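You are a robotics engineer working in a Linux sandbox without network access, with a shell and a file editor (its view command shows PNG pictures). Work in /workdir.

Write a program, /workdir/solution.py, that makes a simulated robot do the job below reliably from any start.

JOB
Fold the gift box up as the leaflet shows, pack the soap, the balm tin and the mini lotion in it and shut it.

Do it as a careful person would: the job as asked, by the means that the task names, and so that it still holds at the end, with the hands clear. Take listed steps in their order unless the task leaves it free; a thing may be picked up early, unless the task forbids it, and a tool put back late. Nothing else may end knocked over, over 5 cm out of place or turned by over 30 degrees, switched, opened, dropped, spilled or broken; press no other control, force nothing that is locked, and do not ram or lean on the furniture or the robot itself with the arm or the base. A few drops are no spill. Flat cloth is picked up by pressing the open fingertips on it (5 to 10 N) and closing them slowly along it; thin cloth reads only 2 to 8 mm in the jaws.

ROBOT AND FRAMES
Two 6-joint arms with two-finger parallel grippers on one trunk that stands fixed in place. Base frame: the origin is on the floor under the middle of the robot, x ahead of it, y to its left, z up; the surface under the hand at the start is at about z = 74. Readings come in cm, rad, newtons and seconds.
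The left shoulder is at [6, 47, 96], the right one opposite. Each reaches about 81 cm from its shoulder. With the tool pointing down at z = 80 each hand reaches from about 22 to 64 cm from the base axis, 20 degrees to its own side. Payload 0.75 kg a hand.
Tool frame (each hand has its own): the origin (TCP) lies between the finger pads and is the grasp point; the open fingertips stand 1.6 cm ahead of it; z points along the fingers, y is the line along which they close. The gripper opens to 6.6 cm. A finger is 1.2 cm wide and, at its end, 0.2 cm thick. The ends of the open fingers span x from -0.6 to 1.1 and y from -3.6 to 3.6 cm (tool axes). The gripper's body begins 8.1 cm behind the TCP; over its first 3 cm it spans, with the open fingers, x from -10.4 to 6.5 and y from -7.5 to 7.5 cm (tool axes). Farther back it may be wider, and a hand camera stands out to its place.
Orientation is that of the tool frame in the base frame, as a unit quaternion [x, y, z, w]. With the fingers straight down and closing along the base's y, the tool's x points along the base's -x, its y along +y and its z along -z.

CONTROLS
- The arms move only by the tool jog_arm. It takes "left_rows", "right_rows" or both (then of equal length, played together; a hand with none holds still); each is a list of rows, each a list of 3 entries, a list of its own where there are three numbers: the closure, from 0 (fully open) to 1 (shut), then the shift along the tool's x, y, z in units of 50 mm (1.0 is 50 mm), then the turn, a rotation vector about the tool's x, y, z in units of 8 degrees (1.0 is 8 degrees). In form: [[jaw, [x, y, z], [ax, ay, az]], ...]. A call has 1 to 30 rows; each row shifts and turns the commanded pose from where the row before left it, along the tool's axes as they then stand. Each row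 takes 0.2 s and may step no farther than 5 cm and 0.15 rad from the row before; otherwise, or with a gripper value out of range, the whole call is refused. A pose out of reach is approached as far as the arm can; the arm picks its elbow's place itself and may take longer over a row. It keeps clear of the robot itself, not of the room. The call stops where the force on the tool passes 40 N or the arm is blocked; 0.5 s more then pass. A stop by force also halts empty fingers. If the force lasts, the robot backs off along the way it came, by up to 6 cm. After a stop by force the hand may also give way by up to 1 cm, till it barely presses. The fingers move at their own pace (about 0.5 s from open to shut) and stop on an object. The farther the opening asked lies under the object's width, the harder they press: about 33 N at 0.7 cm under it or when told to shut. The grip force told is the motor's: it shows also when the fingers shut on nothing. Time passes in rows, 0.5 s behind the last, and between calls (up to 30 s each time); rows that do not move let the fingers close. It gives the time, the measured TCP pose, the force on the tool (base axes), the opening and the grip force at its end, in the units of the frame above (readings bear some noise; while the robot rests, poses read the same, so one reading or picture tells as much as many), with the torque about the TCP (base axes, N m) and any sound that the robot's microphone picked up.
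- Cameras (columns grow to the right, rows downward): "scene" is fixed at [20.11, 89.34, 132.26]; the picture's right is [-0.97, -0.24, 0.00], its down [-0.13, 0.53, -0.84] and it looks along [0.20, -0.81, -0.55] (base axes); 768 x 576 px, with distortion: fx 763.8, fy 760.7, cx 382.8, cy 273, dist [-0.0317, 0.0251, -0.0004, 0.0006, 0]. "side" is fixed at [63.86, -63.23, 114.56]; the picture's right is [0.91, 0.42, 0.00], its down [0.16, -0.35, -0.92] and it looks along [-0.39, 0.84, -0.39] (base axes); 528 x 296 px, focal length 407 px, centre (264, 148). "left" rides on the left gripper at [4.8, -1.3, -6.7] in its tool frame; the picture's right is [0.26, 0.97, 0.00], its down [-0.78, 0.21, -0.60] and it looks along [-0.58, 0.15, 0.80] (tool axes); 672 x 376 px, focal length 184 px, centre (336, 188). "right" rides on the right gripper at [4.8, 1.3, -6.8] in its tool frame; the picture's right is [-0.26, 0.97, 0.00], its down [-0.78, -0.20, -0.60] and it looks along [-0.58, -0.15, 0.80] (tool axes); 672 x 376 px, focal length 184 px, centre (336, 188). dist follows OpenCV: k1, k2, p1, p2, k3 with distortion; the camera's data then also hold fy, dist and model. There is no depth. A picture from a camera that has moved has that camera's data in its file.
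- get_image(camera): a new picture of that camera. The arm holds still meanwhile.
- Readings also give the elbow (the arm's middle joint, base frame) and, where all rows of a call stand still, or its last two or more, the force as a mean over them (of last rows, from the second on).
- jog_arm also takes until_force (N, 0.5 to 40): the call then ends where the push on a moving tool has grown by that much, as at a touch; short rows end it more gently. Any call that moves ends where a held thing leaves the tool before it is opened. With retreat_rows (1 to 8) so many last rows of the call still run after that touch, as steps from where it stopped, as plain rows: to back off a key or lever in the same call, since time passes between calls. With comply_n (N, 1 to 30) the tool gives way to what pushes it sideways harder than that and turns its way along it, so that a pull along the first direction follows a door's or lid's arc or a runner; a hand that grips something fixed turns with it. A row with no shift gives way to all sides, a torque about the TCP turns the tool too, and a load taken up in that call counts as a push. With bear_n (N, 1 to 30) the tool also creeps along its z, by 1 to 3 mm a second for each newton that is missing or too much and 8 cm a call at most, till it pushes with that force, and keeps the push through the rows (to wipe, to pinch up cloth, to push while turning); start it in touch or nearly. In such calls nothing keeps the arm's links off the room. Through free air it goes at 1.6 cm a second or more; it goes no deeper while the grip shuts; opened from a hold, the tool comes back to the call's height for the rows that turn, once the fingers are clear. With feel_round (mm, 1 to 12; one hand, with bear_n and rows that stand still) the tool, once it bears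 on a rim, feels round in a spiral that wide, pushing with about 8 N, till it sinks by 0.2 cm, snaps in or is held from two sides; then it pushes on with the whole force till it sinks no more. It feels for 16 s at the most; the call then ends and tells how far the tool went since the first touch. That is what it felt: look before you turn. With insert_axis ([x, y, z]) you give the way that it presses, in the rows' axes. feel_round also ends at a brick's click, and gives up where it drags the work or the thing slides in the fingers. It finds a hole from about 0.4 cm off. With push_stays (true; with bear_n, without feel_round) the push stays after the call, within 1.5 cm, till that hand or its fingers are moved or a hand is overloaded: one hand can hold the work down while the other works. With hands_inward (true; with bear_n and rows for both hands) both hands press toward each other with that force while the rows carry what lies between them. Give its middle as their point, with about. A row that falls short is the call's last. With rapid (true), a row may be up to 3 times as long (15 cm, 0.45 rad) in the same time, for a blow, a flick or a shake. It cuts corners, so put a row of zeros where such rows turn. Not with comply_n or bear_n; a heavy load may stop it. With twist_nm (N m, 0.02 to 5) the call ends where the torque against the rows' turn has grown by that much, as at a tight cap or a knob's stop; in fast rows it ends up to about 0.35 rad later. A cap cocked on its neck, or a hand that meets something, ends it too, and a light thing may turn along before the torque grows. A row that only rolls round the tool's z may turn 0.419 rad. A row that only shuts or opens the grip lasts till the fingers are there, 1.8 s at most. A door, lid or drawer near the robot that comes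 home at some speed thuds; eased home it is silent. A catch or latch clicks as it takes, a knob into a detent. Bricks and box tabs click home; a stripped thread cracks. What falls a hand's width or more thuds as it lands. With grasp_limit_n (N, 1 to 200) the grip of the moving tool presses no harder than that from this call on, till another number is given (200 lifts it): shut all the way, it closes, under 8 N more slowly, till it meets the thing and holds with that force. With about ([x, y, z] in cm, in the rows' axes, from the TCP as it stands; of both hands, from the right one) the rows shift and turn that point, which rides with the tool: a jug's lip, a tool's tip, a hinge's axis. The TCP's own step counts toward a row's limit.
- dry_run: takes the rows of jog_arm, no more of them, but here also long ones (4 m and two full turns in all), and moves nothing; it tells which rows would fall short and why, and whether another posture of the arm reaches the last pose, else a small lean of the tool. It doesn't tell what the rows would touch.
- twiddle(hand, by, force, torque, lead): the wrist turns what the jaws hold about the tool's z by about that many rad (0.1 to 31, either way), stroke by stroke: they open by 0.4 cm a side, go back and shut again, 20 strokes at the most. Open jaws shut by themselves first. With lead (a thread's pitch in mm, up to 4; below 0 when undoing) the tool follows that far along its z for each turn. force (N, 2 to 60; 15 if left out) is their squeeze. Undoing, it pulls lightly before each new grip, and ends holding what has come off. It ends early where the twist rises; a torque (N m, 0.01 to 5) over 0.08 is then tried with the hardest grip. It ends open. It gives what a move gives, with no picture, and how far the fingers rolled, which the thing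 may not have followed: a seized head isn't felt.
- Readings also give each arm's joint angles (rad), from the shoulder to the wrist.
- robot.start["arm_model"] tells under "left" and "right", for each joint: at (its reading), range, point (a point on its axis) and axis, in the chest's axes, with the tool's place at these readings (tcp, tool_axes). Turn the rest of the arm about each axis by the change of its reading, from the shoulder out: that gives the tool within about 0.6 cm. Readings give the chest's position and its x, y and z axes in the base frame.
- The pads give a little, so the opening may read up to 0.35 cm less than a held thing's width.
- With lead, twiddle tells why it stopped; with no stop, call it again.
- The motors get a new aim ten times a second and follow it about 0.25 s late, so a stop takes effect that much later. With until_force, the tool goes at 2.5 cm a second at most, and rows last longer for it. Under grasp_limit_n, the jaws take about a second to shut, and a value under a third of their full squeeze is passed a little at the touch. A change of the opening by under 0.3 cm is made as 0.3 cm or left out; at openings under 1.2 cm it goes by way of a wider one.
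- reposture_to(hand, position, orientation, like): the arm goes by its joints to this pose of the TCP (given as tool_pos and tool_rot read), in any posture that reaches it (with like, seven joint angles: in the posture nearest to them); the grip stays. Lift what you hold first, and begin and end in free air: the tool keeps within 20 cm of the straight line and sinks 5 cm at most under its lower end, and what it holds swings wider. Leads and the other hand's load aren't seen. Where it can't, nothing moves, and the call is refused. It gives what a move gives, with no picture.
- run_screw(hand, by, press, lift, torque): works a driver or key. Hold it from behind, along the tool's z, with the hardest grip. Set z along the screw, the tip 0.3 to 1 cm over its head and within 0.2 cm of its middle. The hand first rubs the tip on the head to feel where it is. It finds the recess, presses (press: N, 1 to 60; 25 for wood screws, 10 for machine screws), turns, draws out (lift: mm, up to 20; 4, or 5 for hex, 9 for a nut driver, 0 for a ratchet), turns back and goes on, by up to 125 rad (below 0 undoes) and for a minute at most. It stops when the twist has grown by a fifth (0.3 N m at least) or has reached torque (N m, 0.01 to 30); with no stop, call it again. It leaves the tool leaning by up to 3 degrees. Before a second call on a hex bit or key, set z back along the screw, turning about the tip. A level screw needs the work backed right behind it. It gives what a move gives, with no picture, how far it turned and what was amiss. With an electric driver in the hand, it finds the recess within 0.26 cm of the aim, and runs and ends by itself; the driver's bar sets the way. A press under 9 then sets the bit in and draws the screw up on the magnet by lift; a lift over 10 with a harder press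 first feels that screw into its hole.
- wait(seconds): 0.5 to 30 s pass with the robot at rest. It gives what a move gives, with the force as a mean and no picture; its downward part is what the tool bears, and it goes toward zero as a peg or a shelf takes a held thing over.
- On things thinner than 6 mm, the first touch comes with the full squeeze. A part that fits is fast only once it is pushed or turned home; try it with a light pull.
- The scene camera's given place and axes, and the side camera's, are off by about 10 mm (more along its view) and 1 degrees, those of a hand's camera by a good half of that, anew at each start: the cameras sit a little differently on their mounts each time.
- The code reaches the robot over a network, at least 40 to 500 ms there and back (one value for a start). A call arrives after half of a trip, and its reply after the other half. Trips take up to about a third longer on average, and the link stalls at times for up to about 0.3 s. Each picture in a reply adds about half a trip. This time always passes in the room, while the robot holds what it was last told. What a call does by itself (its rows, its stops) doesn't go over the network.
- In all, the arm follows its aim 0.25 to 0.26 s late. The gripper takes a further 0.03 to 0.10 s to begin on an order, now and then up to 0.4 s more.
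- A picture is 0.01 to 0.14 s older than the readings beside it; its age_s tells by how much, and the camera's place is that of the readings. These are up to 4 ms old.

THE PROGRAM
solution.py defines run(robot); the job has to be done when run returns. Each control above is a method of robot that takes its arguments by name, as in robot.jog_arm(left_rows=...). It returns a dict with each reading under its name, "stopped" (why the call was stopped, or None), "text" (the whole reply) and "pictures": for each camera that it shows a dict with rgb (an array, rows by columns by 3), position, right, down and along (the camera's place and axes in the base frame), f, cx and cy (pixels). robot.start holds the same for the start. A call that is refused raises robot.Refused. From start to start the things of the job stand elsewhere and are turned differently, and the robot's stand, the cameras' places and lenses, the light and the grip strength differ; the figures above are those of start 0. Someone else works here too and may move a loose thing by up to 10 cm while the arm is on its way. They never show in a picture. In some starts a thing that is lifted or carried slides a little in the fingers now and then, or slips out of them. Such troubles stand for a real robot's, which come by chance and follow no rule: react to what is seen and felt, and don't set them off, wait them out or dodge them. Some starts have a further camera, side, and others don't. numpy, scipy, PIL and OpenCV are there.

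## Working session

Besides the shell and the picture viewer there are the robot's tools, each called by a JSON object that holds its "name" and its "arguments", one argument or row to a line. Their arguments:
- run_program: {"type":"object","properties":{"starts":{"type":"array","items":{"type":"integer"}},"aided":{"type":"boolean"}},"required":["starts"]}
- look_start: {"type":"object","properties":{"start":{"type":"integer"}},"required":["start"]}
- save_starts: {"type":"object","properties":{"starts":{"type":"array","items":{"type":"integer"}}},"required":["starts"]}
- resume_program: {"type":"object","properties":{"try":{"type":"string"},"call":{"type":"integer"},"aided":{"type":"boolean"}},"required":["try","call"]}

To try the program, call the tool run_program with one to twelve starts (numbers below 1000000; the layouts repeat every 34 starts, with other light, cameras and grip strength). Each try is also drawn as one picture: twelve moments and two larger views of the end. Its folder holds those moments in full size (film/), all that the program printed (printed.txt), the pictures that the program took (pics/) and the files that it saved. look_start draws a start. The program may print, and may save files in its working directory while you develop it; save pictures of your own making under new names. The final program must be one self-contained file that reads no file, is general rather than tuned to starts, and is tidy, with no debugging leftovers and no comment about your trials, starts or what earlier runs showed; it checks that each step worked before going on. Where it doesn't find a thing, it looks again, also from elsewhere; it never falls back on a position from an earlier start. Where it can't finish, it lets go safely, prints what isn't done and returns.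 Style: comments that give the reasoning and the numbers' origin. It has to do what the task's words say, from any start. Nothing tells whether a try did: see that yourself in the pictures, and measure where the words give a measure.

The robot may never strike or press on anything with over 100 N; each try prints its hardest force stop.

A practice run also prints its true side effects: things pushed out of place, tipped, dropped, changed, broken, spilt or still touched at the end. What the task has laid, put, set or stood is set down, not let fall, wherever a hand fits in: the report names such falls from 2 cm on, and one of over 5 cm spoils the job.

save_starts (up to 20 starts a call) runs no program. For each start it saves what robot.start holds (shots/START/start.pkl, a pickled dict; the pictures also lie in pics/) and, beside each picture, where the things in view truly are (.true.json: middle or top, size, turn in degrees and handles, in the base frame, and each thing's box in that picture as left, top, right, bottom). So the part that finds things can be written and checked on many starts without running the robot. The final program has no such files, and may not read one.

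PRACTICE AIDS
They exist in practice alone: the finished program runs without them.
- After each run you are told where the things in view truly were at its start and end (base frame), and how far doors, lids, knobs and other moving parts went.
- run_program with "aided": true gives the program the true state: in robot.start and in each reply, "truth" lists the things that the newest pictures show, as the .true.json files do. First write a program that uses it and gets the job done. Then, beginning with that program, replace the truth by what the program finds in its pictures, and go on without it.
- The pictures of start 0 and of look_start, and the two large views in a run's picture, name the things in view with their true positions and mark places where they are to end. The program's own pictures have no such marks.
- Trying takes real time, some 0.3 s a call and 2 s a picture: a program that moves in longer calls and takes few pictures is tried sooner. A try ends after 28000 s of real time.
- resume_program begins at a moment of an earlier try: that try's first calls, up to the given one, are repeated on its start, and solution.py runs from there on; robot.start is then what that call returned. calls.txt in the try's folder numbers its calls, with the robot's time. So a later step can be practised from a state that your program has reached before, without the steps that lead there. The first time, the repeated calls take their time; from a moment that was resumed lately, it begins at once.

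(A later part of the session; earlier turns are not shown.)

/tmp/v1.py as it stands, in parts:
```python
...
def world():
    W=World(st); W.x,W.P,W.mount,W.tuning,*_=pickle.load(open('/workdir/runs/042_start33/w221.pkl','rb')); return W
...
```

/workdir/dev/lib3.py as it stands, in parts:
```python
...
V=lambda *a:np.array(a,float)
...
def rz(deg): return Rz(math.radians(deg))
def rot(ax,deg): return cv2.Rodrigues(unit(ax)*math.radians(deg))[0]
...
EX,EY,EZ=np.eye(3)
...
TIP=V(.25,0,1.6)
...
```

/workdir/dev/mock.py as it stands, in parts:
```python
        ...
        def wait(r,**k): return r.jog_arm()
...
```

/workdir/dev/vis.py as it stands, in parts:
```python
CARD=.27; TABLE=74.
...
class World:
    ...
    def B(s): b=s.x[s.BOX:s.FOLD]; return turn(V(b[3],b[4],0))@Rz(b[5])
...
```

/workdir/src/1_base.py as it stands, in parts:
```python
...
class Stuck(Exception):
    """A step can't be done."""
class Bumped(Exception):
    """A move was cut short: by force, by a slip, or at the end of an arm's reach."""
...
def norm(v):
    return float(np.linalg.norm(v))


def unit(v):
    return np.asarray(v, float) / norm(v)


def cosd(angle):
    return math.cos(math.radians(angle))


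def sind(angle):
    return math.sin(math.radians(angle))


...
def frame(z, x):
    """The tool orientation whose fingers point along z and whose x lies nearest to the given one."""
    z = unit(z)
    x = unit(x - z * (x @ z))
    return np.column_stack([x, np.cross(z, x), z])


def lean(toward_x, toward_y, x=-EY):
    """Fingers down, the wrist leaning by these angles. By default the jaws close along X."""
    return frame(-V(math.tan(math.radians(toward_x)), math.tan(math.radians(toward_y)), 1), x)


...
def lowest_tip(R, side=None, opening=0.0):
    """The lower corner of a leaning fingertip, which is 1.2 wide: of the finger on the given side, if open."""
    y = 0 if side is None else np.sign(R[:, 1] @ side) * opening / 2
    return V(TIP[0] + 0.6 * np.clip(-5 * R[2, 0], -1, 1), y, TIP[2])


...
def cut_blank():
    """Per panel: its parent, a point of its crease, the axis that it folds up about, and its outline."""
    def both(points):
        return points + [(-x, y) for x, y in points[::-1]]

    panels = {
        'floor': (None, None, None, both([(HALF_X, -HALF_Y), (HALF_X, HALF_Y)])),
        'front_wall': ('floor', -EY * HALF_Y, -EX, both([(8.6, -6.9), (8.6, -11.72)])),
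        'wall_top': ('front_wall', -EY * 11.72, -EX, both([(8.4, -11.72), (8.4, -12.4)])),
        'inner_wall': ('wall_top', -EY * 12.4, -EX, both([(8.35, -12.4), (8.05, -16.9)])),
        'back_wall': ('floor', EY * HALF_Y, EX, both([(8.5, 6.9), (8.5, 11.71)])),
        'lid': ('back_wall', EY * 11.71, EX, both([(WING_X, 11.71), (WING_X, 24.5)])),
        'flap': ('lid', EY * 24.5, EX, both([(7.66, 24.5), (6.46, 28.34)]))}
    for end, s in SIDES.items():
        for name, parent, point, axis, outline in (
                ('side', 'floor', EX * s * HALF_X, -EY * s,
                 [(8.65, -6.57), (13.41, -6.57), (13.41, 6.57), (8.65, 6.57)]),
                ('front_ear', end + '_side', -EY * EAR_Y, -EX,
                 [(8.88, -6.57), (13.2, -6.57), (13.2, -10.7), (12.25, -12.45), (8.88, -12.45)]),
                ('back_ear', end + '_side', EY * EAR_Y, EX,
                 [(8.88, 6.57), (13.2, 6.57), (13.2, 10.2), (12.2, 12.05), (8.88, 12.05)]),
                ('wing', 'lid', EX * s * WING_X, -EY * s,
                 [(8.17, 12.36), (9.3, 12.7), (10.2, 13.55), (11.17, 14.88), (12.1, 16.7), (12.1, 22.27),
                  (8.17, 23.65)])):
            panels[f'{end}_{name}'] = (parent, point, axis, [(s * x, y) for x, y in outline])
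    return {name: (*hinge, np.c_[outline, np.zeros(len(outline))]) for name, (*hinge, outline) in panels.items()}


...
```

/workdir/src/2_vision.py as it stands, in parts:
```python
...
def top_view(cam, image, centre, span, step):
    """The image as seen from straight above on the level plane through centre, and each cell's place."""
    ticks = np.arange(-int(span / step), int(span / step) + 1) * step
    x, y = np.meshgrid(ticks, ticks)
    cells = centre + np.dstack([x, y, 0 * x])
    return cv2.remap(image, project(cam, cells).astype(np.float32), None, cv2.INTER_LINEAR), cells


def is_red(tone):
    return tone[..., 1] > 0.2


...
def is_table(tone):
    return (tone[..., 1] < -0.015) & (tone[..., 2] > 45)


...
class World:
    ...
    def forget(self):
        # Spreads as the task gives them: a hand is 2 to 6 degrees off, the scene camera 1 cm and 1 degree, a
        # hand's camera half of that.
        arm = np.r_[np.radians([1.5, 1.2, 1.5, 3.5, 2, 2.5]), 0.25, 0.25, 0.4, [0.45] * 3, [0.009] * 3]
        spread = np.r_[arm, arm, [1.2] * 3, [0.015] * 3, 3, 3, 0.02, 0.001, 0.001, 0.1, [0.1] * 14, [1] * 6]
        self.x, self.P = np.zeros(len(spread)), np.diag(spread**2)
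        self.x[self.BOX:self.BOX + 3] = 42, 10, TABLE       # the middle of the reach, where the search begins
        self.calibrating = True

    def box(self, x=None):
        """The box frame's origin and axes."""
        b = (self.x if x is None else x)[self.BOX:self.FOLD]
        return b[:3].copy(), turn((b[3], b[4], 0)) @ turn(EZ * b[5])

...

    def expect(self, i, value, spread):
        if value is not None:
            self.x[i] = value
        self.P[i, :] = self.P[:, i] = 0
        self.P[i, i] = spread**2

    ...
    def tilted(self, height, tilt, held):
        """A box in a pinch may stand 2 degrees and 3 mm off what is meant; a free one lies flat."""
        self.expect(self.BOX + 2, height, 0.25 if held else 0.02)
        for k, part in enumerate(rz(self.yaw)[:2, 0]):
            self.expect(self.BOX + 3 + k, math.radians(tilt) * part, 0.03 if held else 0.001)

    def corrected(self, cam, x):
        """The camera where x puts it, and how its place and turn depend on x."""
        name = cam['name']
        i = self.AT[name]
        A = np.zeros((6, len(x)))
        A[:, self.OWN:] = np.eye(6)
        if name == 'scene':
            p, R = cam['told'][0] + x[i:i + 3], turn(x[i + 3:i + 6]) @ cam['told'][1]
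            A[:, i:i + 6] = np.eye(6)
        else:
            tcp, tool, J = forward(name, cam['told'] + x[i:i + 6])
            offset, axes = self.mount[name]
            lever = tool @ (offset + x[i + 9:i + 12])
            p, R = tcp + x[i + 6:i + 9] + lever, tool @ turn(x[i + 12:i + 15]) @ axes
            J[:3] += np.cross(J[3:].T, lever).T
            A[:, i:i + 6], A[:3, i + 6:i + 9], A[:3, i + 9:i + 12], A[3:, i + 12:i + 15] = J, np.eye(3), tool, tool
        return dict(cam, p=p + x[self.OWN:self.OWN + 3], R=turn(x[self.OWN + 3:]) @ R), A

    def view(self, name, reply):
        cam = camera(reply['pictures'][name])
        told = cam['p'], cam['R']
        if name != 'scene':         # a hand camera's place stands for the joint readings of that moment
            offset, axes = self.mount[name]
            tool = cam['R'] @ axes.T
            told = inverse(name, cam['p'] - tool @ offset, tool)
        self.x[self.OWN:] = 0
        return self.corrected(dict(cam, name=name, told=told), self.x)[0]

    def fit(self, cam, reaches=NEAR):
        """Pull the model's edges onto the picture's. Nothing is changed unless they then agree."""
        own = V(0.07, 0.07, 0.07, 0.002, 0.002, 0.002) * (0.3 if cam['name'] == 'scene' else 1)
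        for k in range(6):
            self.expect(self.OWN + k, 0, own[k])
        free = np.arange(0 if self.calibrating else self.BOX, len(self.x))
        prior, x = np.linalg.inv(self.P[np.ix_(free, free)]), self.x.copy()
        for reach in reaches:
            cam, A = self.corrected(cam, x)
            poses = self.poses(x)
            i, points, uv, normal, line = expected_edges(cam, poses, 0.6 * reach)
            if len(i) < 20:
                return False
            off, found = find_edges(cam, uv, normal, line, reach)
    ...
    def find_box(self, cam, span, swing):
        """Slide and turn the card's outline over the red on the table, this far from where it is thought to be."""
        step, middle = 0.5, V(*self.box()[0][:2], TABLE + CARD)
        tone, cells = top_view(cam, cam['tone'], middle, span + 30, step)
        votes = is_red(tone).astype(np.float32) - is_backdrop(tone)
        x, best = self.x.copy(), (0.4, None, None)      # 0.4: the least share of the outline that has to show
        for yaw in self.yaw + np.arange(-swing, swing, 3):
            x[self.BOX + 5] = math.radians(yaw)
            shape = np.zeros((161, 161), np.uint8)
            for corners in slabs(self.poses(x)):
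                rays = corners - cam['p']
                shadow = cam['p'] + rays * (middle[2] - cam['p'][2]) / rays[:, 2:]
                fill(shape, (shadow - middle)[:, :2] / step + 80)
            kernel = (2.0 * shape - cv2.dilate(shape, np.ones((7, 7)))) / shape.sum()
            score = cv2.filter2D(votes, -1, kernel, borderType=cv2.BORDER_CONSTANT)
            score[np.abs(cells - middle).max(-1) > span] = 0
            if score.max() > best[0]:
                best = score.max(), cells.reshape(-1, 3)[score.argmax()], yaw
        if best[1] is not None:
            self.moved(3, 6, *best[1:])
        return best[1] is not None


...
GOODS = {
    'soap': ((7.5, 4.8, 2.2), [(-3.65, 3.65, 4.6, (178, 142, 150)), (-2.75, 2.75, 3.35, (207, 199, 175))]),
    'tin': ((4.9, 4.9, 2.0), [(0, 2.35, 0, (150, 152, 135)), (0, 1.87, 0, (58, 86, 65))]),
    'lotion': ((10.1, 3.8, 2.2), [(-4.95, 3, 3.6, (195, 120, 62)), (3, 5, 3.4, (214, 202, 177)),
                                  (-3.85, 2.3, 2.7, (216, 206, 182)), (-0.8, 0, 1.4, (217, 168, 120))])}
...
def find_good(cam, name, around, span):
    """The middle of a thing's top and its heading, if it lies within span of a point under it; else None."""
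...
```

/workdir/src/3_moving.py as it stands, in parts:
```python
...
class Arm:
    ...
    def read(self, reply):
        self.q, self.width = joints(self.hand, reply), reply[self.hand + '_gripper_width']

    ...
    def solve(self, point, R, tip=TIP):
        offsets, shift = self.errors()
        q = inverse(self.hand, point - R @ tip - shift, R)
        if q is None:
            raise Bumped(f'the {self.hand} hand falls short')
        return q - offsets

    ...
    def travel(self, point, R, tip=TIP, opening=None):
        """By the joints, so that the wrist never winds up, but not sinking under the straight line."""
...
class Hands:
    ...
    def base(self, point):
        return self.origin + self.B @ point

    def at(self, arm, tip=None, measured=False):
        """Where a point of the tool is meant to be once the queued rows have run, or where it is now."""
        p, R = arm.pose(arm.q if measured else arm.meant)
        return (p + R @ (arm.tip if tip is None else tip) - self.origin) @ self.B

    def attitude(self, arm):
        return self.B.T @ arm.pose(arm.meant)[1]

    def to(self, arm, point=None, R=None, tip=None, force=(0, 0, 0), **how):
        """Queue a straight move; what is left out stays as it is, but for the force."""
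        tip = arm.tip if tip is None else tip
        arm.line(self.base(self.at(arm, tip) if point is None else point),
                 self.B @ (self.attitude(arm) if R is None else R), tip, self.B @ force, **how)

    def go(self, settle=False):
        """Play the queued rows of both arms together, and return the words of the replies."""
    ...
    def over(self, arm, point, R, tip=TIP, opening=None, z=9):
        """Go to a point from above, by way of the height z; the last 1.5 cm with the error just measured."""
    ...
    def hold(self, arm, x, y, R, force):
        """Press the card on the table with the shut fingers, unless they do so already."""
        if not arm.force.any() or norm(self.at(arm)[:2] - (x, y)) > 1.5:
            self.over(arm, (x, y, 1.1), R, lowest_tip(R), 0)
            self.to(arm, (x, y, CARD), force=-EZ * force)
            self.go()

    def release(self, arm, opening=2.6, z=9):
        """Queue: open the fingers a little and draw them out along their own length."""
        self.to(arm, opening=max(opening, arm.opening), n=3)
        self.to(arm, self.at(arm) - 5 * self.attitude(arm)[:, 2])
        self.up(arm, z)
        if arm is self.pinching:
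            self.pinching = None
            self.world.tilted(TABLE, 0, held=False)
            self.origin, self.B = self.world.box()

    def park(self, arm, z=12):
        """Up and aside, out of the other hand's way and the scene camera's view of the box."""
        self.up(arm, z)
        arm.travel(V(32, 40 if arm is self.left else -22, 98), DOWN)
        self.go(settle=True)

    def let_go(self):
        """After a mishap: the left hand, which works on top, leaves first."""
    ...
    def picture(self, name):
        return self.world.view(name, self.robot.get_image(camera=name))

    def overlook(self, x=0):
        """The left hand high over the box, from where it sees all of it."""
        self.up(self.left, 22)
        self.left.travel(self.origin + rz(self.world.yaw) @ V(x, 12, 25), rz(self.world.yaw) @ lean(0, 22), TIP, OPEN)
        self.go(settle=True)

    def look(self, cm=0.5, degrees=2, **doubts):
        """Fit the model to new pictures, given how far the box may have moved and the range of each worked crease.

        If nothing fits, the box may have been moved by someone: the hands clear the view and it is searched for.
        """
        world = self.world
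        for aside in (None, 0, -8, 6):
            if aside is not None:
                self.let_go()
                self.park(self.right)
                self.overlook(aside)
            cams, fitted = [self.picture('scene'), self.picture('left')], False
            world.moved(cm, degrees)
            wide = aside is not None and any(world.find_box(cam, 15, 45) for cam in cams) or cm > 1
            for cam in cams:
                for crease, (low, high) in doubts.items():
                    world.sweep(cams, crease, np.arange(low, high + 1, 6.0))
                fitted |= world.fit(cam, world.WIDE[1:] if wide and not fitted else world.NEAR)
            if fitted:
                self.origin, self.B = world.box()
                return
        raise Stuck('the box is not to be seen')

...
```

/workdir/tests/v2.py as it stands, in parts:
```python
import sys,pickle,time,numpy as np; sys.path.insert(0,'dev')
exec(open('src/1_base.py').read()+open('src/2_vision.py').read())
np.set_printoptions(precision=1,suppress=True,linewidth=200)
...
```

```bash
cd /workdir; python3 - <<'EOF'
s=open('src/2_vision.py').read()
old=s[s.index("    def expect(self, i, value, spread):"):s.index("    def corrected(self, cam, x):")]
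new='''    def doubt(self, first, spreads):
        for i, spread in enumerate(spreads, first):
            self.P[i, :] = self.P[:, i] = 0
            self.P[i, i] = spread**2

    def folded(self, crease, angle, spread):
        self.x[self.FOLD + CREASES.index(crease)] = angle
        self.doubt(self.FOLD + CREASES.index(crease), [spread])

    def put(self, origin, yaw, tilt=0):
        self.x[self.BOX:self.FOLD] = *origin, *np.radians([tilt * cosd(yaw), tilt * sind(yaw), yaw])

    def moved(self, cm, degrees, held=False):
        """A box in a pinch may stand 3 mm and 2 degrees off what is meant; a free one lies flat."""
        if not held:
            self.put((*self.box()[0][:2], TABLE), self.yaw)
        self.doubt(self.BOX, (cm, cm, *((0.25, 0.03, 0.03) if held else (0.02, 0.001, 0.001)), math.radians(degrees)))

'''
s=s.replace(old,new)
s=s.replace('''        own = V(0.07, 0.07, 0.07, 0.002, 0.002, 0.002) * (0.3 if cam['name'] == 'scene' else 1)
        for k in range(6):
            self.expect(self.OWN + k, 0, own[k])
''','''        self.x[self.OWN:] = 0
        self.doubt(self.OWN, np.repeat([0.07, 0.002], 3) * (0.3 if cam['name'] == 'scene' else 1))
''')
s=s.replace('''            self.moved(3, 6, *best[1:])
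''','''            self.put(*best[1:])
            self.moved(3, 6)
''')
s=s.replace("        self.x[self.BOX:self.BOX + 3] = 42, 10, TABLE       # the middle of the reach, where the search begins\n","        self.put((42, 10, TABLE), 0)        # the middle of the reach, where the search begins\n")
open('src/2_vision.py','w').write(s)
s=open('src/3_moving.py').read()
s=s.replace("            self.world.tilted(TABLE, 0, held=False)\n","            self.world.moved(1, 3)\n").replace("            world.moved(cm, degrees)\n","            world.moved(cm, degrees, held=self.pinching is not None)\n")
open('src/3_moving.py','w').write(s)
EOF
cat > src/4_folding.py <<'EOF'
# ------------------------------------------------------------------------------------------------ folding

class Folder(Hands):
    """The leaflet's steps. Places on the table are (x, y, heading) at which both arms reach the step's work."""

    def repeat(self, what, tries, done, act):
        """Act, which ends with a look, until done() holds. After a mishap the hands let go and look anew."""
        for attempt in range(tries):
            if done():
                return
            try:
                act(attempt)
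            except Bumped:
                self.let_go()
                self.overlook()
                self.look(2, 8)
        if not done():
            raise Stuck(what)

    def fold(self, crease, enough, tries, act):
        self.repeat(f'the {crease.replace("_", " ")} does not stay folded', tries,
                    lambda: self.world.angle(crease) >= enough, act)

    def pinch(self, arm, point, R):
        """Take the box by one of its walls."""
        self.over(arm, point, R, TIP, 3.6)
        self.to(arm, opening=0, n=4)
        self.pinching = arm
        self.go()

    def slide(self, x, y, yaw, tilt=0):
        """Move the pinched box, its back raised by tilt about the front wall's foot."""
        arm, foot = self.pinching, V(0, -HALF_Y - CARD / 2, 0)
        point, R = self.at(arm), self.attitude(arm)
        self.world.put(V(x, y, TABLE) + rz(yaw) @ (foot - rot(EX, tilt) @ foot), yaw, tilt)
        self.origin, self.B = self.world.box()
        self.to(arm, point, R, step=1.5)
        self.go()

    def bend(self, pose, start, top, rest, seconds, opening, z):
        """Pinch a small panel with the left hand, turn it about its crease, hold it there and ease it back.

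        pose gives the fingertips' place and orientation for an angle of the crease.
        """
        arm = self.left
        point, R = pose(start)
        self.over(arm, point - 4 * R[:, 2], R, TIP, opening, z)
        self.to(arm, point)
        self.go(settle=True)
        self.to(arm, opening=0, n=4)
        self.go()
        for angle in np.linspace(start, top, 24):
            self.to(arm, *pose(angle), n=1)
        self.go()
        self.robot.wait(seconds=seconds)
        for angle in np.linspace(top, rest, 10)[1:]:
            self.to(arm, *pose(angle), n=1)
        self.release(arm, 2.3, z)
        self.go()

    # ---- the blank goes to where both hands reach it

    def reaching(self, arm, point):
        """Fingers down, leaning toward the shoulder as far as the distance asks for."""
        way = (SHOULDER[arm.hand] - self.base(point)) * (1, 1, 0)
        angle, way = np.interp(norm(way), (50, 58, 65, 70, 75), (0, 15, 28, 40, 50)), unit(way) @ self.B
        return frame(-EZ * cosd(angle) - way * sind(angle), way)

    def drag(self, x, y, yaw):
        """Two fingers press on the flat blank, far apart, and take it along."""
        near = min(V(-11, -9, CARD), V(-6, -14.5, CARD), key=lambda p: norm(self.base(p) - SHOULDER['right']))
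        spots = {self.left: V(0, 12, CARD), self.right: near}
        for arm, spot in spots.items():
            R = self.reaching(arm, spot)
            self.over(arm, spot + 0.8 * EZ, R, lowest_tip(R), 0)
        for arm, spot in spots.items():
            self.to(arm, spot, force=-7 * EZ)
        self.go()
        start, goal = V(*self.origin[:2], self.world.yaw), V(x, y, yaw)
        for x, y, yaw in np.linspace(start, goal, int(norm((goal - start) * (1, 1, 0.2))) + 2)[1:]:
            self.world.put((x, y, TABLE), yaw)
            self.origin, self.B = self.world.box()
            for arm, spot in spots.items():
                self.to(arm, spot, self.reaching(arm, spot), force=-7 * EZ, n=1)
        self.go()
        for arm in self.arms:
            self.up(arm, 10)
        self.go()
        self.look(2, 8)

    def place_blank(self):
        # Not farther to the right than need be, where the board is.
        goal = V(40, np.clip(self.origin[1] + 0.7, 20, 23.5), 5)
        self.repeat('the blank does not slide into reach', 6,
                    lambda: norm(self.origin[:2] - goal[:2]) < 1.5 and abs(self.world.yaw - goal[2]) < 5,
                    lambda _: self.drag(*goal))

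    # ---- the side walls

    # The left hand's lean, and where along the crease it lifts and pushes. The outer finger is the lower one.
    SIDE_WORK = {'far': (lean(12, 25), -2, 1), 'near': (lean(-9, 36), -3, 2)}

    def arc(self, hinge, out, angle, radius, inward=0, onward=0, **how):
        """The left fingertip to a point round a side wall's crease, pushing toward the crease and round it."""
        along, normal = out * cosd(angle) + EZ * sind(angle), EZ * cosd(angle) - out * sind(angle)
        self.to(self.left, hinge + along * radius + EZ * (1 - cosd(angle)) * CARD / 2,
                force=onward * normal - inward * along, **how)

    def butt(self, R, hinge, out):
        """Set the outer finger on the table beside the wall's edge, then close the jaws till it presses on the edge.

        The jaws move it more finely than the arm could, which sticks on the table.
        """
        arm, point = self.left, hinge + out * (SIDE + 0.45)
        self.over(arm, point + 0.7 * EZ, R, lowest_tip(R, out, OPEN), OPEN, 2.5 if norm(self.at(arm) - point) < 8 else 9)
        self.to(arm, point - 0.15 * EZ, force=-2 * EZ)
        self.go()
        for squeeze in (1.2, 0.8, 0.8):
            now, point = self.at(arm, measured=True), self.at(arm)
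            gap = (now - hinge) @ out - SIDE
            if gap < -0.03 and squeeze < 1:
                break
            self.to(arm, (*point[:2], max(point[2], now[2] - 0.05)), force=-5 * out - 3 * EZ,
                    opening=max(1.5, arm.width - 2 * max(gap, 0) - squeeze), n=4)
            self.go()
            arm.tip = lowest_tip(R, out, arm.width)
        arm.meant = arm.q

    def pry(self, end, top):
        """No fingertip gets under flat card, so lift the wall's edge by friction till the crease keeps a gap.

        The pad's friction on card is about 0.35, so the 11 N on the edge carry the 3 N that the crease resists
        with; the holding hand pushes back with half of it. Tells whether the edge stayed on the finger.
        """
        (R, y, _), out, holder = self.SIDE_WORK[end], EX * SIDES[end], self.right
        self.butt(R, out * HALF_X + EY * y, out)
        hinge, weight = self.at(self.left) - out * SIDE, holder.force[2] * EZ
        self.to(holder, force=weight + 5.5 * out, n=3)
        self.arc(hinge, out, 0, SIDE, 7.7, -3, n=1)
        rise, full = 0, SIDE * math.radians(top)
        while rise < full:      # slowly at first, while the joints' friction turns round
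            rise = min(rise + 0.1 + 0.4 * min(rise, 0.8), full)
            self.arc(hinge, out, math.degrees(rise / SIDE), SIDE, min(11, 7.7 + 3.3 * rise),
                     min(1.2 + 0.4 * rise, 10 * rise - 2), n=1)
        self.go()
        held = norm(self.at(self.left, measured=True) - hinge) > SIDE - 0.8
        rest = max(3, 0.55 * top - 4)
        self.to(holder, force=weight, n=3)
        self.arc(hinge, out, rest, SIDE, 4.4, n=4)
        self.arc(hinge, out, rest, SIDE + 0.9, tip=lowest_tip(R, out, OPEN), opening=OPEN, n=3)
        self.go()
        return held

    @staticmethod
    def resistance(angle):
        """N cm that a side wall's crease resists with, from the arm's lag while it is being bent."""
        return 5 + 0.16 * angle

    def scoop(self, end):
        """Slide the fingertip into the gap and swing the wall up."""
        out = EX * SIDES[end]
        hinge = out * HALF_X + EY * self.SIDE_WORK[end][2]
        self.arc(hinge, out, 0, SIDE + 0.9)
        self.go()
        self.arc(hinge, out, 0, SIDE - 0.5, 2)
        for angle, radius in ((10, 4.3), (20, 4.1), (30, 3.9), (40, 3.7), (55, 3.6), (68, 3.6)):
            self.arc(hinge, out, angle, radius, 3 * (angle < 35), self.resistance(angle) / 4.5)
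        self.go()

    def overbend(self, end):
        """Press the wall over as far as its ears allow, 142 degrees, with shut fingers; let it come back slowly."""
        out, R = EX * SIDES[end], lean(12, 25) if end == 'far' else lean(-9, 30)
        hinge = out * HALF_X + EY * self.SIDE_WORK[end][2]
        self.arc(hinge, out, 80, 3.8, 0, self.resistance(80) / 4, R=R, tip=lowest_tip(R), opening=0, n=4)
        for angle in range(92, 141, 12):
            self.arc(hinge, out, angle, 3.9, 0, self.resistance(angle) / 3.8)
        self.arc(hinge, out, 142, 3.9, 0, 10.5)     # 12 N would bend the ears backward
        self.go()
        self.robot.wait(seconds=25)
        for angle in (135, 122, 110, *range(103, 65, -6)):
            self.arc(hinge, out, angle, 4, 0, max(0, angle - 85) / 10, n=1)
        self.arc(hinge, out, 62, 6.4)
        self.up(self.left)
        self.go()

    def raise_side(self, end):
        crease, out, R = end + '_side', EX * SIDES[end], self.SIDE_WORK[end][0]
        self.top = 24

        def act(_):
            self.hold(self.right, -1, -6, lean(-20, -42), 22)
            if self.world.angle(crease) < 15:
                held = self.pry(end, self.top)
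                self.look(**{crease: (0, 24)})
                if not held or self.top < 17:       # a slip undoes the set: go up in smaller stages
                    self.top = self.top + 10 if held else max(14, self.top - 5)
                    return
                self.scoop(end)
                self.look(**{crease: (0, 84)})
            else:
                angle = min(self.world.angle(crease), 70)
                self.over(self.left, out * (HALF_X + 6.4 * cosd(angle - 12)) + EY * self.SIDE_WORK[end][2]
                          + EZ * 6.4 * sind(angle - 12), R, lowest_tip(R), 0)
                self.arc(out * HALF_X + EY * self.SIDE_WORK[end][2], out, angle - 12, 3.8)
                self.arc(out * HALF_X + EY * self.SIDE_WORK[end][2], out, 68, 3.6, 0, 3)
                self.world.folded(crease, 68, 5)
            if self.world.angle(crease) > 45:
                self.overbend(end)
                for ear in ('_front_ear', '_back_ear'):
                    self.world.folded(end + ear, -4, 5)
                self.look(**{crease: (40, 100)})
            else:
                self.up(self.left, 7)
                self.arc(out * HALF_X, out, 45, 9)

        self.fold(crease, 76, 12, act)

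    def raise_sides(self):
        self.raise_side('far')
        self.up(self.left)
        self.left.travel(self.base((-13.5, 9, 7)), self.B @ self.SIDE_WORK['near'][0], TIP, OPEN)
        self.raise_side('near')

    # ---- the ears

    def fold_ear(self, end, which):
        s, e, crease = SIDES[end], 1 if which == 'back' else -1, f'{end}_{which}_ear'
        up, inward = V(s * cosd(82), 0, sind(82)), V(-s * sind(82), 0, cosd(82))    # the side walls rest at about 82

        def pose(angle):
            along = e * EY * cosd(angle) + inward * sind(angle)
            return (V(s * HALF_X, e * EAR_Y, CARD / 2) + 2.7 * up + 4.5 * along,
                    frame(along * sind(11) - up * cosd(11), s * along))

        def act(_):
            self.hold(self.right, 3, -15.3, lean(-3, -42), 18)
            self.bend(pose, self.world.angle(crease), 150, 88, 4, 4, 9)
            self.world.folded(end + '_side', self.world.angle(end + '_side'), 4)
            self.look(**{crease: (-6, 102)})

        self.fold(crease, 75, 3, act)

    def fold_ears(self):
        for end, which in (('far', 'back'), ('near', 'back'), ('near', 'front'), ('far', 'front')):
            self.fold_ear(end, which)

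    # ---- the front wall

    def crease_front(self):
        """The right hand holds the front strip flat while the left tips the box over it by the near wall."""
        hinge, point, R = V(0, -HALF_Y, CARD / 2), V(-8.9, 0, 1.9), rot(EY, -4) @ lean(0, 36)

        def swing(start, end, n):
            for angle in np.linspace(start, end, n + 1)[1:]:
                self.to(self.left, hinge + rot(EX, angle) @ (point - hinge), rot(EX, angle) @ R, n=1)
            self.go()

        def act(_):
            self.hold(self.right, 5.5, -15, lean(0, -40), 18)
            self.pinch(self.left, point, R)
            swing(0, 74, 11)
            self.robot.wait(seconds=6)
            swing(74, 36, 6)        # where the crease carries nothing, so that the holder can leave
            self.up(self.right, 3)
            self.to(self.right, (5.5, -18, 11))
            self.go()
            swing(36, 0, 6)
            self.right.travel(V(36, -8, 88), self.B @ self.attitude(self.right))
            self.go()
            self.slide(39, 12, 0)
            self.release(self.left, 3.3)
            self.go()
            self.look(1, 3, front_wall=(0, 60))

        self.fold('front_wall', 22, 3, act)

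    # The right hand rolls the strip in with open jaws: the outer finger lifts the front wall, the inner one then
    # turns the inner wall down. Y and Z of the inner fingertip, the lean, the opening, and the push in Y and Z.
    ROLL = ((-14.3, 3.6, 46, 0, 1.2, 0.1), (-10.7, 6, 46, 0, 2.4, 1.1), (-8, 7.6, 45, 2.2, 3.5, 0.7),
            (-5.9, 8, 33, 3.6, 3, -2), (-4.7, 6.6, 22, 4.4, 1.2, -5.6), (-4.3, 4.9, 13, 4.8, 0.4, -7.7),
            (-4, 3.5, 5, 4.4, -2.8, -7.2), (-4.4, 1.8, 0, 3.6, -6.1, -4.5), (-5, 1.7, -5, 2.4, -6, -2))

    @staticmethod
    def rolling(angle):
        """The right hand's orientation in the roll; the lean along the wall keeps its body off the left hand."""
        return rot(EX, angle) @ rot(EY, -np.interp(angle, (10, 45), (27, 10))) @ DOWN

    def roll_front(self):
        arm = self.right

        def act(_):
            self.hold(self.left, 0, 4.3, lean(3, 38), 20)
            self.over(arm, (0, -18, 3.6), self.rolling(46), TIP, 0)
            for y, z, angle, opening, *push in self.ROLL:
                R = self.rolling(angle)
                self.to(arm, (0, y, z), R, TIP + EY * np.sign(R[1, 1]) * opening / 2, (0, *push), opening=opening, n=5)
                self.go()
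            self.to(arm, (0, -6.1, 1.7), tip=TIP, opening=0, n=4)
            self.go()
            clicks = self.rock()
            self.to(arm, R=self.rolling(3), n=3)
            self.release(arm)
            self.up(self.left, 12)
            self.go()
            for crease, angle in (('front_wall', 90), ('wall_top', 80), ('inner_wall', 100)):
                self.world.folded(crease, angle, 3)
            for end in SIDES:
                self.world.folded(end + '_side', 89, 2)
                self.world.folded(end + '_front_ear', 90, 1)
            self.overlook()
            self.look(1, 3, front_wall=(30, 96))

        self.fold('front_wall', 85, 1, act)

    def rock(self):
        """The tabs drag on the floor. Rocking the pinched wall under a push walks them into their slots."""
        arm, clicks = self.right, 0
        for angle, push in ((5, 0), (-8, 18), *4 * ((6, 18), (-8, 18))):
            self.to(arm, (0, -6.56 + max(0, arm.width - 0.95) / 2, 1.8), self.rolling(angle), force=-push * EZ, n=5)
            clicks += self.go().count('click')
            if clicks >= 2:
                break
        return clicks

    # ---- the back wall, the wings and the flap

    LID_RANGES = dict(back_wall=(0, 72))

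    def present(self, x, y, yaw, tilt=0):
        """The right hand takes the front wall, leaning away from the lid's work, and sets the box ready."""
        if self.pinching is not self.right:
            self.pinch(self.right, V(-4, -6.56, 2.7), rot(EY, -36) @ DOWN)
        elif norm(self.origin[:2] - (x, y)) < 1 and abs(self.B[2, 1] - sind(tilt)) < 0.06:
            return
        self.slide(x, y, yaw, tilt)
        self.look_at_lid()

    def look_at_lid(self, **doubts):
        self.overlook()
        for crease, spread in (('back_wall', 6), ('lid', 4), ('flap', 8)):
            self.world.folded(crease, self.world.angle(crease), spread)
        self.look(1, 3, **doubts)

    def raise_back(self):
        """The box is tipped so that the left finger gets under the flap, and that pushes lid and back wall up."""
        left, right = self.arms
        foot, hinge = V(0, -HALF_Y - CARD / 2, 0), V(0, HALF_Y, CARD / 2)

        def act(_):
            self.present(42, 13, 5)
            point, R = self.at(right), self.attitude(right)

            def move(tilt, angle, n, push=0):
                Q = rot(EX, tilt)
                self.to(right, foot + Q @ (point - foot), Q @ R, n=n)
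                self.to(left, foot + Q @ (hinge + rot(EX, angle) @ V(0, 19, -CARD / 2) - foot),
                        force=rot(EX, tilt + angle) @ EZ * push, n=n)

            left.travel(self.base((0, 31, 22)), self.B @ lean(0, 45, EY), TIP, 0)
            self.to(left, (0, 31, 14))
            self.go(settle=True)
            self.to(left, (0, 32, 8))
            self.to(right, foot + rot(EX, 20) @ (point - foot), rot(EX, 20) @ R)
            self.go()
            self.to(left, (0, 25, 8))
            self.go()
            for tilt, angle in ((20, 5), (20, 15), (20, 25), (15, 40), (8, 57), (0, 75), (0, 87), (0, 99)):
                move(tilt, angle, 3, 1)
            self.go()
            self.robot.wait(seconds=8)
            for angle in range(90, 39, -10):
                move(0, angle, 2)
            self.to(left, (0, 26, 16))
            self.look_at_lid(back_wall=(0, 72))

        self.fold('back_wall', 28, 3, act)

    def lid(self, more=0):
        """The middle of the lid's crease, the way to its free edge, and its normal, if the back wall gives by more."""
        back = self.world.angle('back_wall') + more
        Q = rot(EX, back + self.world.angle('lid'))
        return V(0, HALF_Y, CARD / 2) + rot(EX, back) @ EY * BACK, Q @ EY, Q @ EZ

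    def fold_wing(self, end):
        s, crease = SIDES[end], end + '_wing'

        def pose(angle):
            hinge, along, normal = self.lid()
            out = s * EX * cosd(angle) + normal * sind(angle)
            return hinge + 9.2 * along + s * EX * WING_X + 2.6 * out, frame(-along * cosd(33) - out * sind(33), -out)

        def act(_):
            self.present(43, 13, 14, 16)    # tipped, since the hand has to come along the lid from above
            self.bend(pose, self.world.angle(crease), 150, 88, 20, 5.3, 21)
            self.look_at_lid(**{crease: (-6, 102)})

        self.fold(crease, 82, 3, act)

    def fold_flap(self):
        def pose(angle):        # near the end the lid is pulled back, so that the hand doesn't come out level
            back = min(0, 38 - self.world.angle('back_wall'))
            hinge, along, normal = self.lid(np.interp(angle, (60, 110), (0, back)))
            out = along * cosd(angle) + normal * sind(angle)
            return hinge + LID * along + 2 * EX + 1.6 * out, frame(EX * sind(5) - out * cosd(5), -EX)

        def act(_):
            self.present(41, 14, 5)
            self.bend(pose, self.world.angle('flap'), 110, 66, 2, 5.3, 21)
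            self.look_at_lid(flap=(-18, 90))

        self.fold('flap', 45, 3, act)

    def fold_lid_tabs(self):
        self.fold_wing('far')
        self.fold_wing('near')
        self.fold_flap()


EOF
cat > src/5_job.py <<'EOF'
# ---------------------------------------------------------------------------------------- packing and shutting

class Job(Folder):
    # Side by side, each with its length along X. They leave room for a finger beside each, and keep 1 cm from the
    # side walls and the front wall, where the wings and the flap come down.
    PLACES = {'soap': (-3.6, -1.4), 'tin': (4.3, -1.4), 'lotion': (1, 3.7)}
    GRIP = 0.7      # height of the fingertips over what a thing lies on
    # Leans along and across a thing, the mildest first. Across, the fingers stand at different heights.
    LEANS = sorted(((along, across) for along in range(-30, 31, 5) for across in range(-21, 22, 3)),
                   key=lambda pair: abs(pair[0]) + 4 * abs(pair[1]))

    def locate(self, name):
        """The middle of a thing's top and its heading: by the scene camera, else by a hand's, from place to place."""
        left, right = self.arms
        for arm, x, y in ((None, 0, 0), (right, 38, -8), (left, 36, 16), (right, 48, -20), (right, 32, -30),
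                          (left, 44, 30), (right, 34, 2)):
            if arm:
                self.park(left if arm is right else right)
                self.up(arm, 18)
                arm.travel(V(x, y, 92), DOWN, TIP, OPEN)
                self.go(settle=True)
            found = find_good(self.picture(arm.hand if arm else 'scene'), name, V(44, -6, BOARD), 36)
            if found:
                return found
        raise Stuck(f'the {name} is not to be seen')

    def lies_packed(self, name, top, yaw):
        length, width, _ = GOODS[name][0]
        c, s = abs(cosd(yaw - self.world.yaw)), abs(sind(yaw - self.world.yaw))
        half = V(length, width) / 2 if name == 'tin' else V(length * c + width * s, length * s + width * c) / 2
        middle = ((top - self.origin) @ self.B)[:2]
        return all(middle - half > (-7.9, -5.7)) and all(middle + half < (7.9, 7.2))

    def bare_spot(self):
        """Bare table that both hands reach, with as much room round it as a thing and the open fingers need."""
        views = [top_view(cam, cam['tone'], V(38, 0, TABLE), 22, 0.5) for cam in map(self.picture, ('scene', 'right'))]
        bare = np.any([is_table(cv2.blur(tone, (3, 3))) for tone, _ in views], 0)
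        room, cells = cv2.distanceTransform(bare.astype(np.uint8), cv2.DIST_L2, 5) * 0.5, views[0][1]
        left, right = (np.linalg.norm((cells - shoulder)[..., :2], axis=2) for shoulder in SHOULDER.values())
        score = np.minimum(room, 6) - 0.02 * right - 9 * ((left > 57) | (right > 63) | (cells[..., 0] < 30))
        return cells.reshape(-1, 3)[score.argmax()]

    def plan(self, arm, name, top, yaw, goal):
        """The most upright grip that reaches both the thing and the goal: the hand's orientation at each, or None."""
        def reaches(point, R):
            return arm.reaches(point, R) and arm.reaches(point + 7 * EZ, R)

        def bearing(point):
            return math.degrees(math.atan2(*(point - SHOULDER[arm.hand])[1::-1]))

        def twist(point, R):
            return abs(arm.solve(point, R)[5])

        low = top - 1.5 * EZ
        for along, across in self.LEANS if arm is self.right else [(0, 0)]:
            pairs = []
            for heading in range(0, 360, 30) if name == 'tin' else (yaw, yaw + 180):
                pick = rz(heading) @ rot(EX, across) @ rot(EY, along) @ DOWN
                puts = ([rz(bearing(goal) - bearing(top)) @ pick] if arm is self.right
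                        else [self.B @ DOWN, self.B @ rz(180) @ DOWN])
                pairs += [(pick, put) for put in puts if reaches(low, pick) and reaches(goal + EZ, put)]
            if pairs:
                return min(pairs, key=lambda pair: twist(low, pair[0]) + twist(goal + EZ, pair[1]))
        return None

    def hover(self, arm, name, top, yaw, goal):
        """Go over a thing and look till it lies as expected. Gives the point under it and the plan for the grip."""
        for _ in range(3):
            plan = self.plan(arm, name, top, yaw, goal)
            if plan is None:
                break
            self.over(arm, (top + 4 * EZ - self.origin) @ self.B, self.B.T @ plan[0], TIP, OPEN)
            cam, under = self.picture(arm.hand), V(*top[:2], BOARD)
            found = find_good(cam, name, under, 12)
            if found is None:
                break
            tone = top_view(cam, cam['tone'], V(*found[0][:2], TABLE), 5, 0.5)[0]
            under[2] = TABLE + CARD if is_red(tone).mean() > 0.3 else TABLE if is_table(tone).mean() > 0.3 else BOARD
            was, (top, yaw) = top, find_good(cam, name, under, 12) or found
            plan = self.plan(arm, name, top, yaw, goal)
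            if plan and norm((top - was)[:2]) < 1.5:
                return V(*top[:2], under[2]), *plan
        raise Bumped(f'the {name} is elsewhere')

    def carry(self, arm, name, top, yaw, goal):
        """Take a thing across its width and set it down at goal, low all the way in case it slips out."""
        under, pick, put = self.hover(arm, name, top, yaw, goal)
        width = GOODS[name][0][1]
        grip = EZ * (self.GRIP + abs(pick[2, 1]) * width / 4 + abs(pick[2, 0]) * 0.3)
        height = TABLE + (6.9 if arm is self.left else 5)       # 1.2 cm over the walls, or the other things
        here, there = ((point + grip - self.origin) @ self.B for point in (under, goal))
        self.over(arm, here, self.B.T @ pick, TIP, OPEN, 0)
        self.to(arm, opening=0, n=4)
        self.go()
        if abs(arm.width - width) > 0.7:
            raise Bumped(f'the {name} is not in the hand')
        self.up(arm, height - TABLE)
        arm.travel(V(*goal[:2], height), put)
        self.go(settle=True)
        if arm is self.left:        # it may lie off the middle in the fingers
            tips = self.base(self.at(arm, measured=True))
            found = find_good(self.picture(arm.hand), name, tips - grip, 3)
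            there[0] -= (found[0] - tips) @ self.B[:, 0] if found else 0
        self.over(arm, there + 0.5 * EZ, self.B.T @ put, TIP, None, 0)
        self.to(arm, there, force=-2 * EZ)
        self.go()
        self.to(arm, opening=arm.width + 0.9, n=3)
        self.up(arm, 10)
        self.go()

    def pack_good(self, name):
        """Only the right hand reaches the board and only the left one stands upright over the box: they relay."""
        left, right = self.arms
        found = None
        for _ in range(10):
            try:
                found = found or self.locate(name)
                if self.lies_packed(name, *found):
                    return
                place = self.base((*self.PLACES[name], CARD))
                arm = left if self.plan(left, name, *found, place) else right
                self.park(right if arm is left else left)
                goal = place if arm is left else self.bare_spot()
                self.carry(arm, name, *found, goal)
                found = find_good(self.picture(arm.hand), name, goal, 6)
            except Bumped:
                found = None
                self.let_go()
                self.look_at_lid()
        raise Stuck(f'the {name} is not in the box')

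    def pack(self):
        self.present(39, 17.5, 15)      # leaves bare table before it
        self.release(self.right)
        self.go()
        self.look_at_lid()
        for name in GOODS:
            self.pack_good(name)

    # ---- shutting. Angles are the lid's against the table: 0 is wide open, 180 shut.

    @staticmethod
    def on_lid(angle, radius, gap=0):
        """A point over the lid's outside. The back wall rises with the lid till it meets its ears, at 87."""
        return (V(0, HALF_Y, CARD / 2) + rot(EX, min(angle, 87)) @ EY * BACK
                + rot(EX, angle) @ V(0, radius, -CARD / 2 - gap))

    def push_lid(self, angle, start, back=0, n=2):
        """The left hand's front finger on the lid, ever nearer its crease, which leaves room for the right hand."""
        radius = np.interp(angle, (50, 145), (11.5, 5.3))
        R = rot(EX, -np.interp(angle, (50, 90, 150, 168), (52, 44, 44, 38))) @ DOWN
        force = rot(EX, angle) @ EZ * np.interp(angle, (start, 90), (0, 20)) / radius - EY * back
        self.to(self.left, self.on_lid(angle, radius), R, TIP - EY * np.sign(R[1, 1]) * 3.5, force, n=n)

    def push_flap(self, lid, flap, radius, force, gap=0, n=2):
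        Q = rot(EX, lid + flap)
        self.to(self.right, self.on_lid(lid, LID, -CARD / 2) + Q @ V(0, radius, -CARD / 2 - gap),
                tip=TIP - EX * np.interp(lid + flap, (215, 235), (0, 0.6)), force=Q @ EZ * force, n=n)

    def shut_lid(self, _):
        left, right = self.arms
        start, flap = self.world.angle('back_wall') + self.world.angle('lid'), self.world.angle('flap')
        R = rot(EX, -52) @ DOWN
        self.over(left, self.on_lid(start, 16, 2.5), R, TIP - EY * np.sign(R[1, 1]) * 3.5, OPEN, 21)
        self.to(left, self.on_lid(start, 11.5, 2))
        self.go(settle=True)
        R = lean(-10, -45)
        self.over(right, (0, -6.55, 5.8), R, lowest_tip(R), 0)
        self.to(right, (0, -6.55, 4.95), force=-18 * EZ)     # on the front wall, against the push on the lid
        self.go()
        for angle in np.linspace(start, 144, 13):
            self.push_lid(angle, start)
            self.to(right, force=(0, np.interp(angle, (start, 90, 120, 144), (1, 5, 5, 1)), -18), n=2)
        self.go()
        self.to(right)
        self.to(right, (0, -10, 7), n=3)
        self.go()
        self.push_lid(155, start, n=5)
        self.to(right, (0, -11, 11))
        self.go(settle=True)
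        self.push_flap(155, flap, 2.8, 0, gap=1.2, n=None)
        self.go(settle=True)
        for share in np.linspace(0, 1, 6):      # the flap is bent past square, so that it clears the front wall
            self.push_flap(155, flap + (106 - flap) * share, 2.7, 5 * share)
            self.push_lid(155, start, 3.5 * share)
        self.go()
        for angle, radius in ((159, 2.4), (163, 1.9), (166, 1.4)):
            self.push_flap(angle, 104, radius, 6, n=3)
            self.push_lid(angle, start, 4, n=3)
        self.go()
        self.to(right, (0, -8, 8))
        self.push_lid(166, start, n=3)
        self.to(right, (0, -7.5, 10))
        self.to(right, self.on_lid(166, 11.3, 1.2), tip=lowest_tip(R))
        self.go()
        self.to(right, self.on_lid(166, 11.3))
        self.go()
        self.to(right, self.on_lid(180, 11.5), force=-5 * EZ, n=8)
        self.to(left, self.at(left) + (0, 1, 1.5), n=4)
        self.go()
        self.robot.wait(seconds=5)
        self.up(right, 12)
        self.up(left, 14)
        self.go()
        for crease, angle in (('back_wall', 88), ('lid', 90), ('flap', 88)):
            self.world.folded(crease, angle, 3)
        self.park(right)
        self.overlook()
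        self.look(1, 3, lid=(0, 96))

    def shut(self):
        self.park(self.right)
        self.look_at_lid()
        self.repeat('the lid is not shut', 1, lambda: self.world.angle('back_wall') + self.world.angle('lid') > 176,
                    self.shut_lid)

    def clear(self):
        self.park(self.left, 22)
        self.park(self.right)

    STEPS = ('survey', 'place_blank', 'raise_sides', 'fold_ears', 'crease_front', 'roll_front', 'raise_back',
             'fold_lid_tabs', 'pack', 'shut', 'clear')


def run(robot):
    job = Job(robot)
    for k, step in enumerate(job.STEPS):
        try:
            getattr(job, step)()
        except (Stuck, Bumped, robot.Refused) as trouble:
            job.let_go()
            print(f'Stopped: {trouble}. Not done: {", ".join(job.STEPS[k:])}.')
            return
    print('The box is folded, packed and shut.')
EOF
```

```text
(no output)
```

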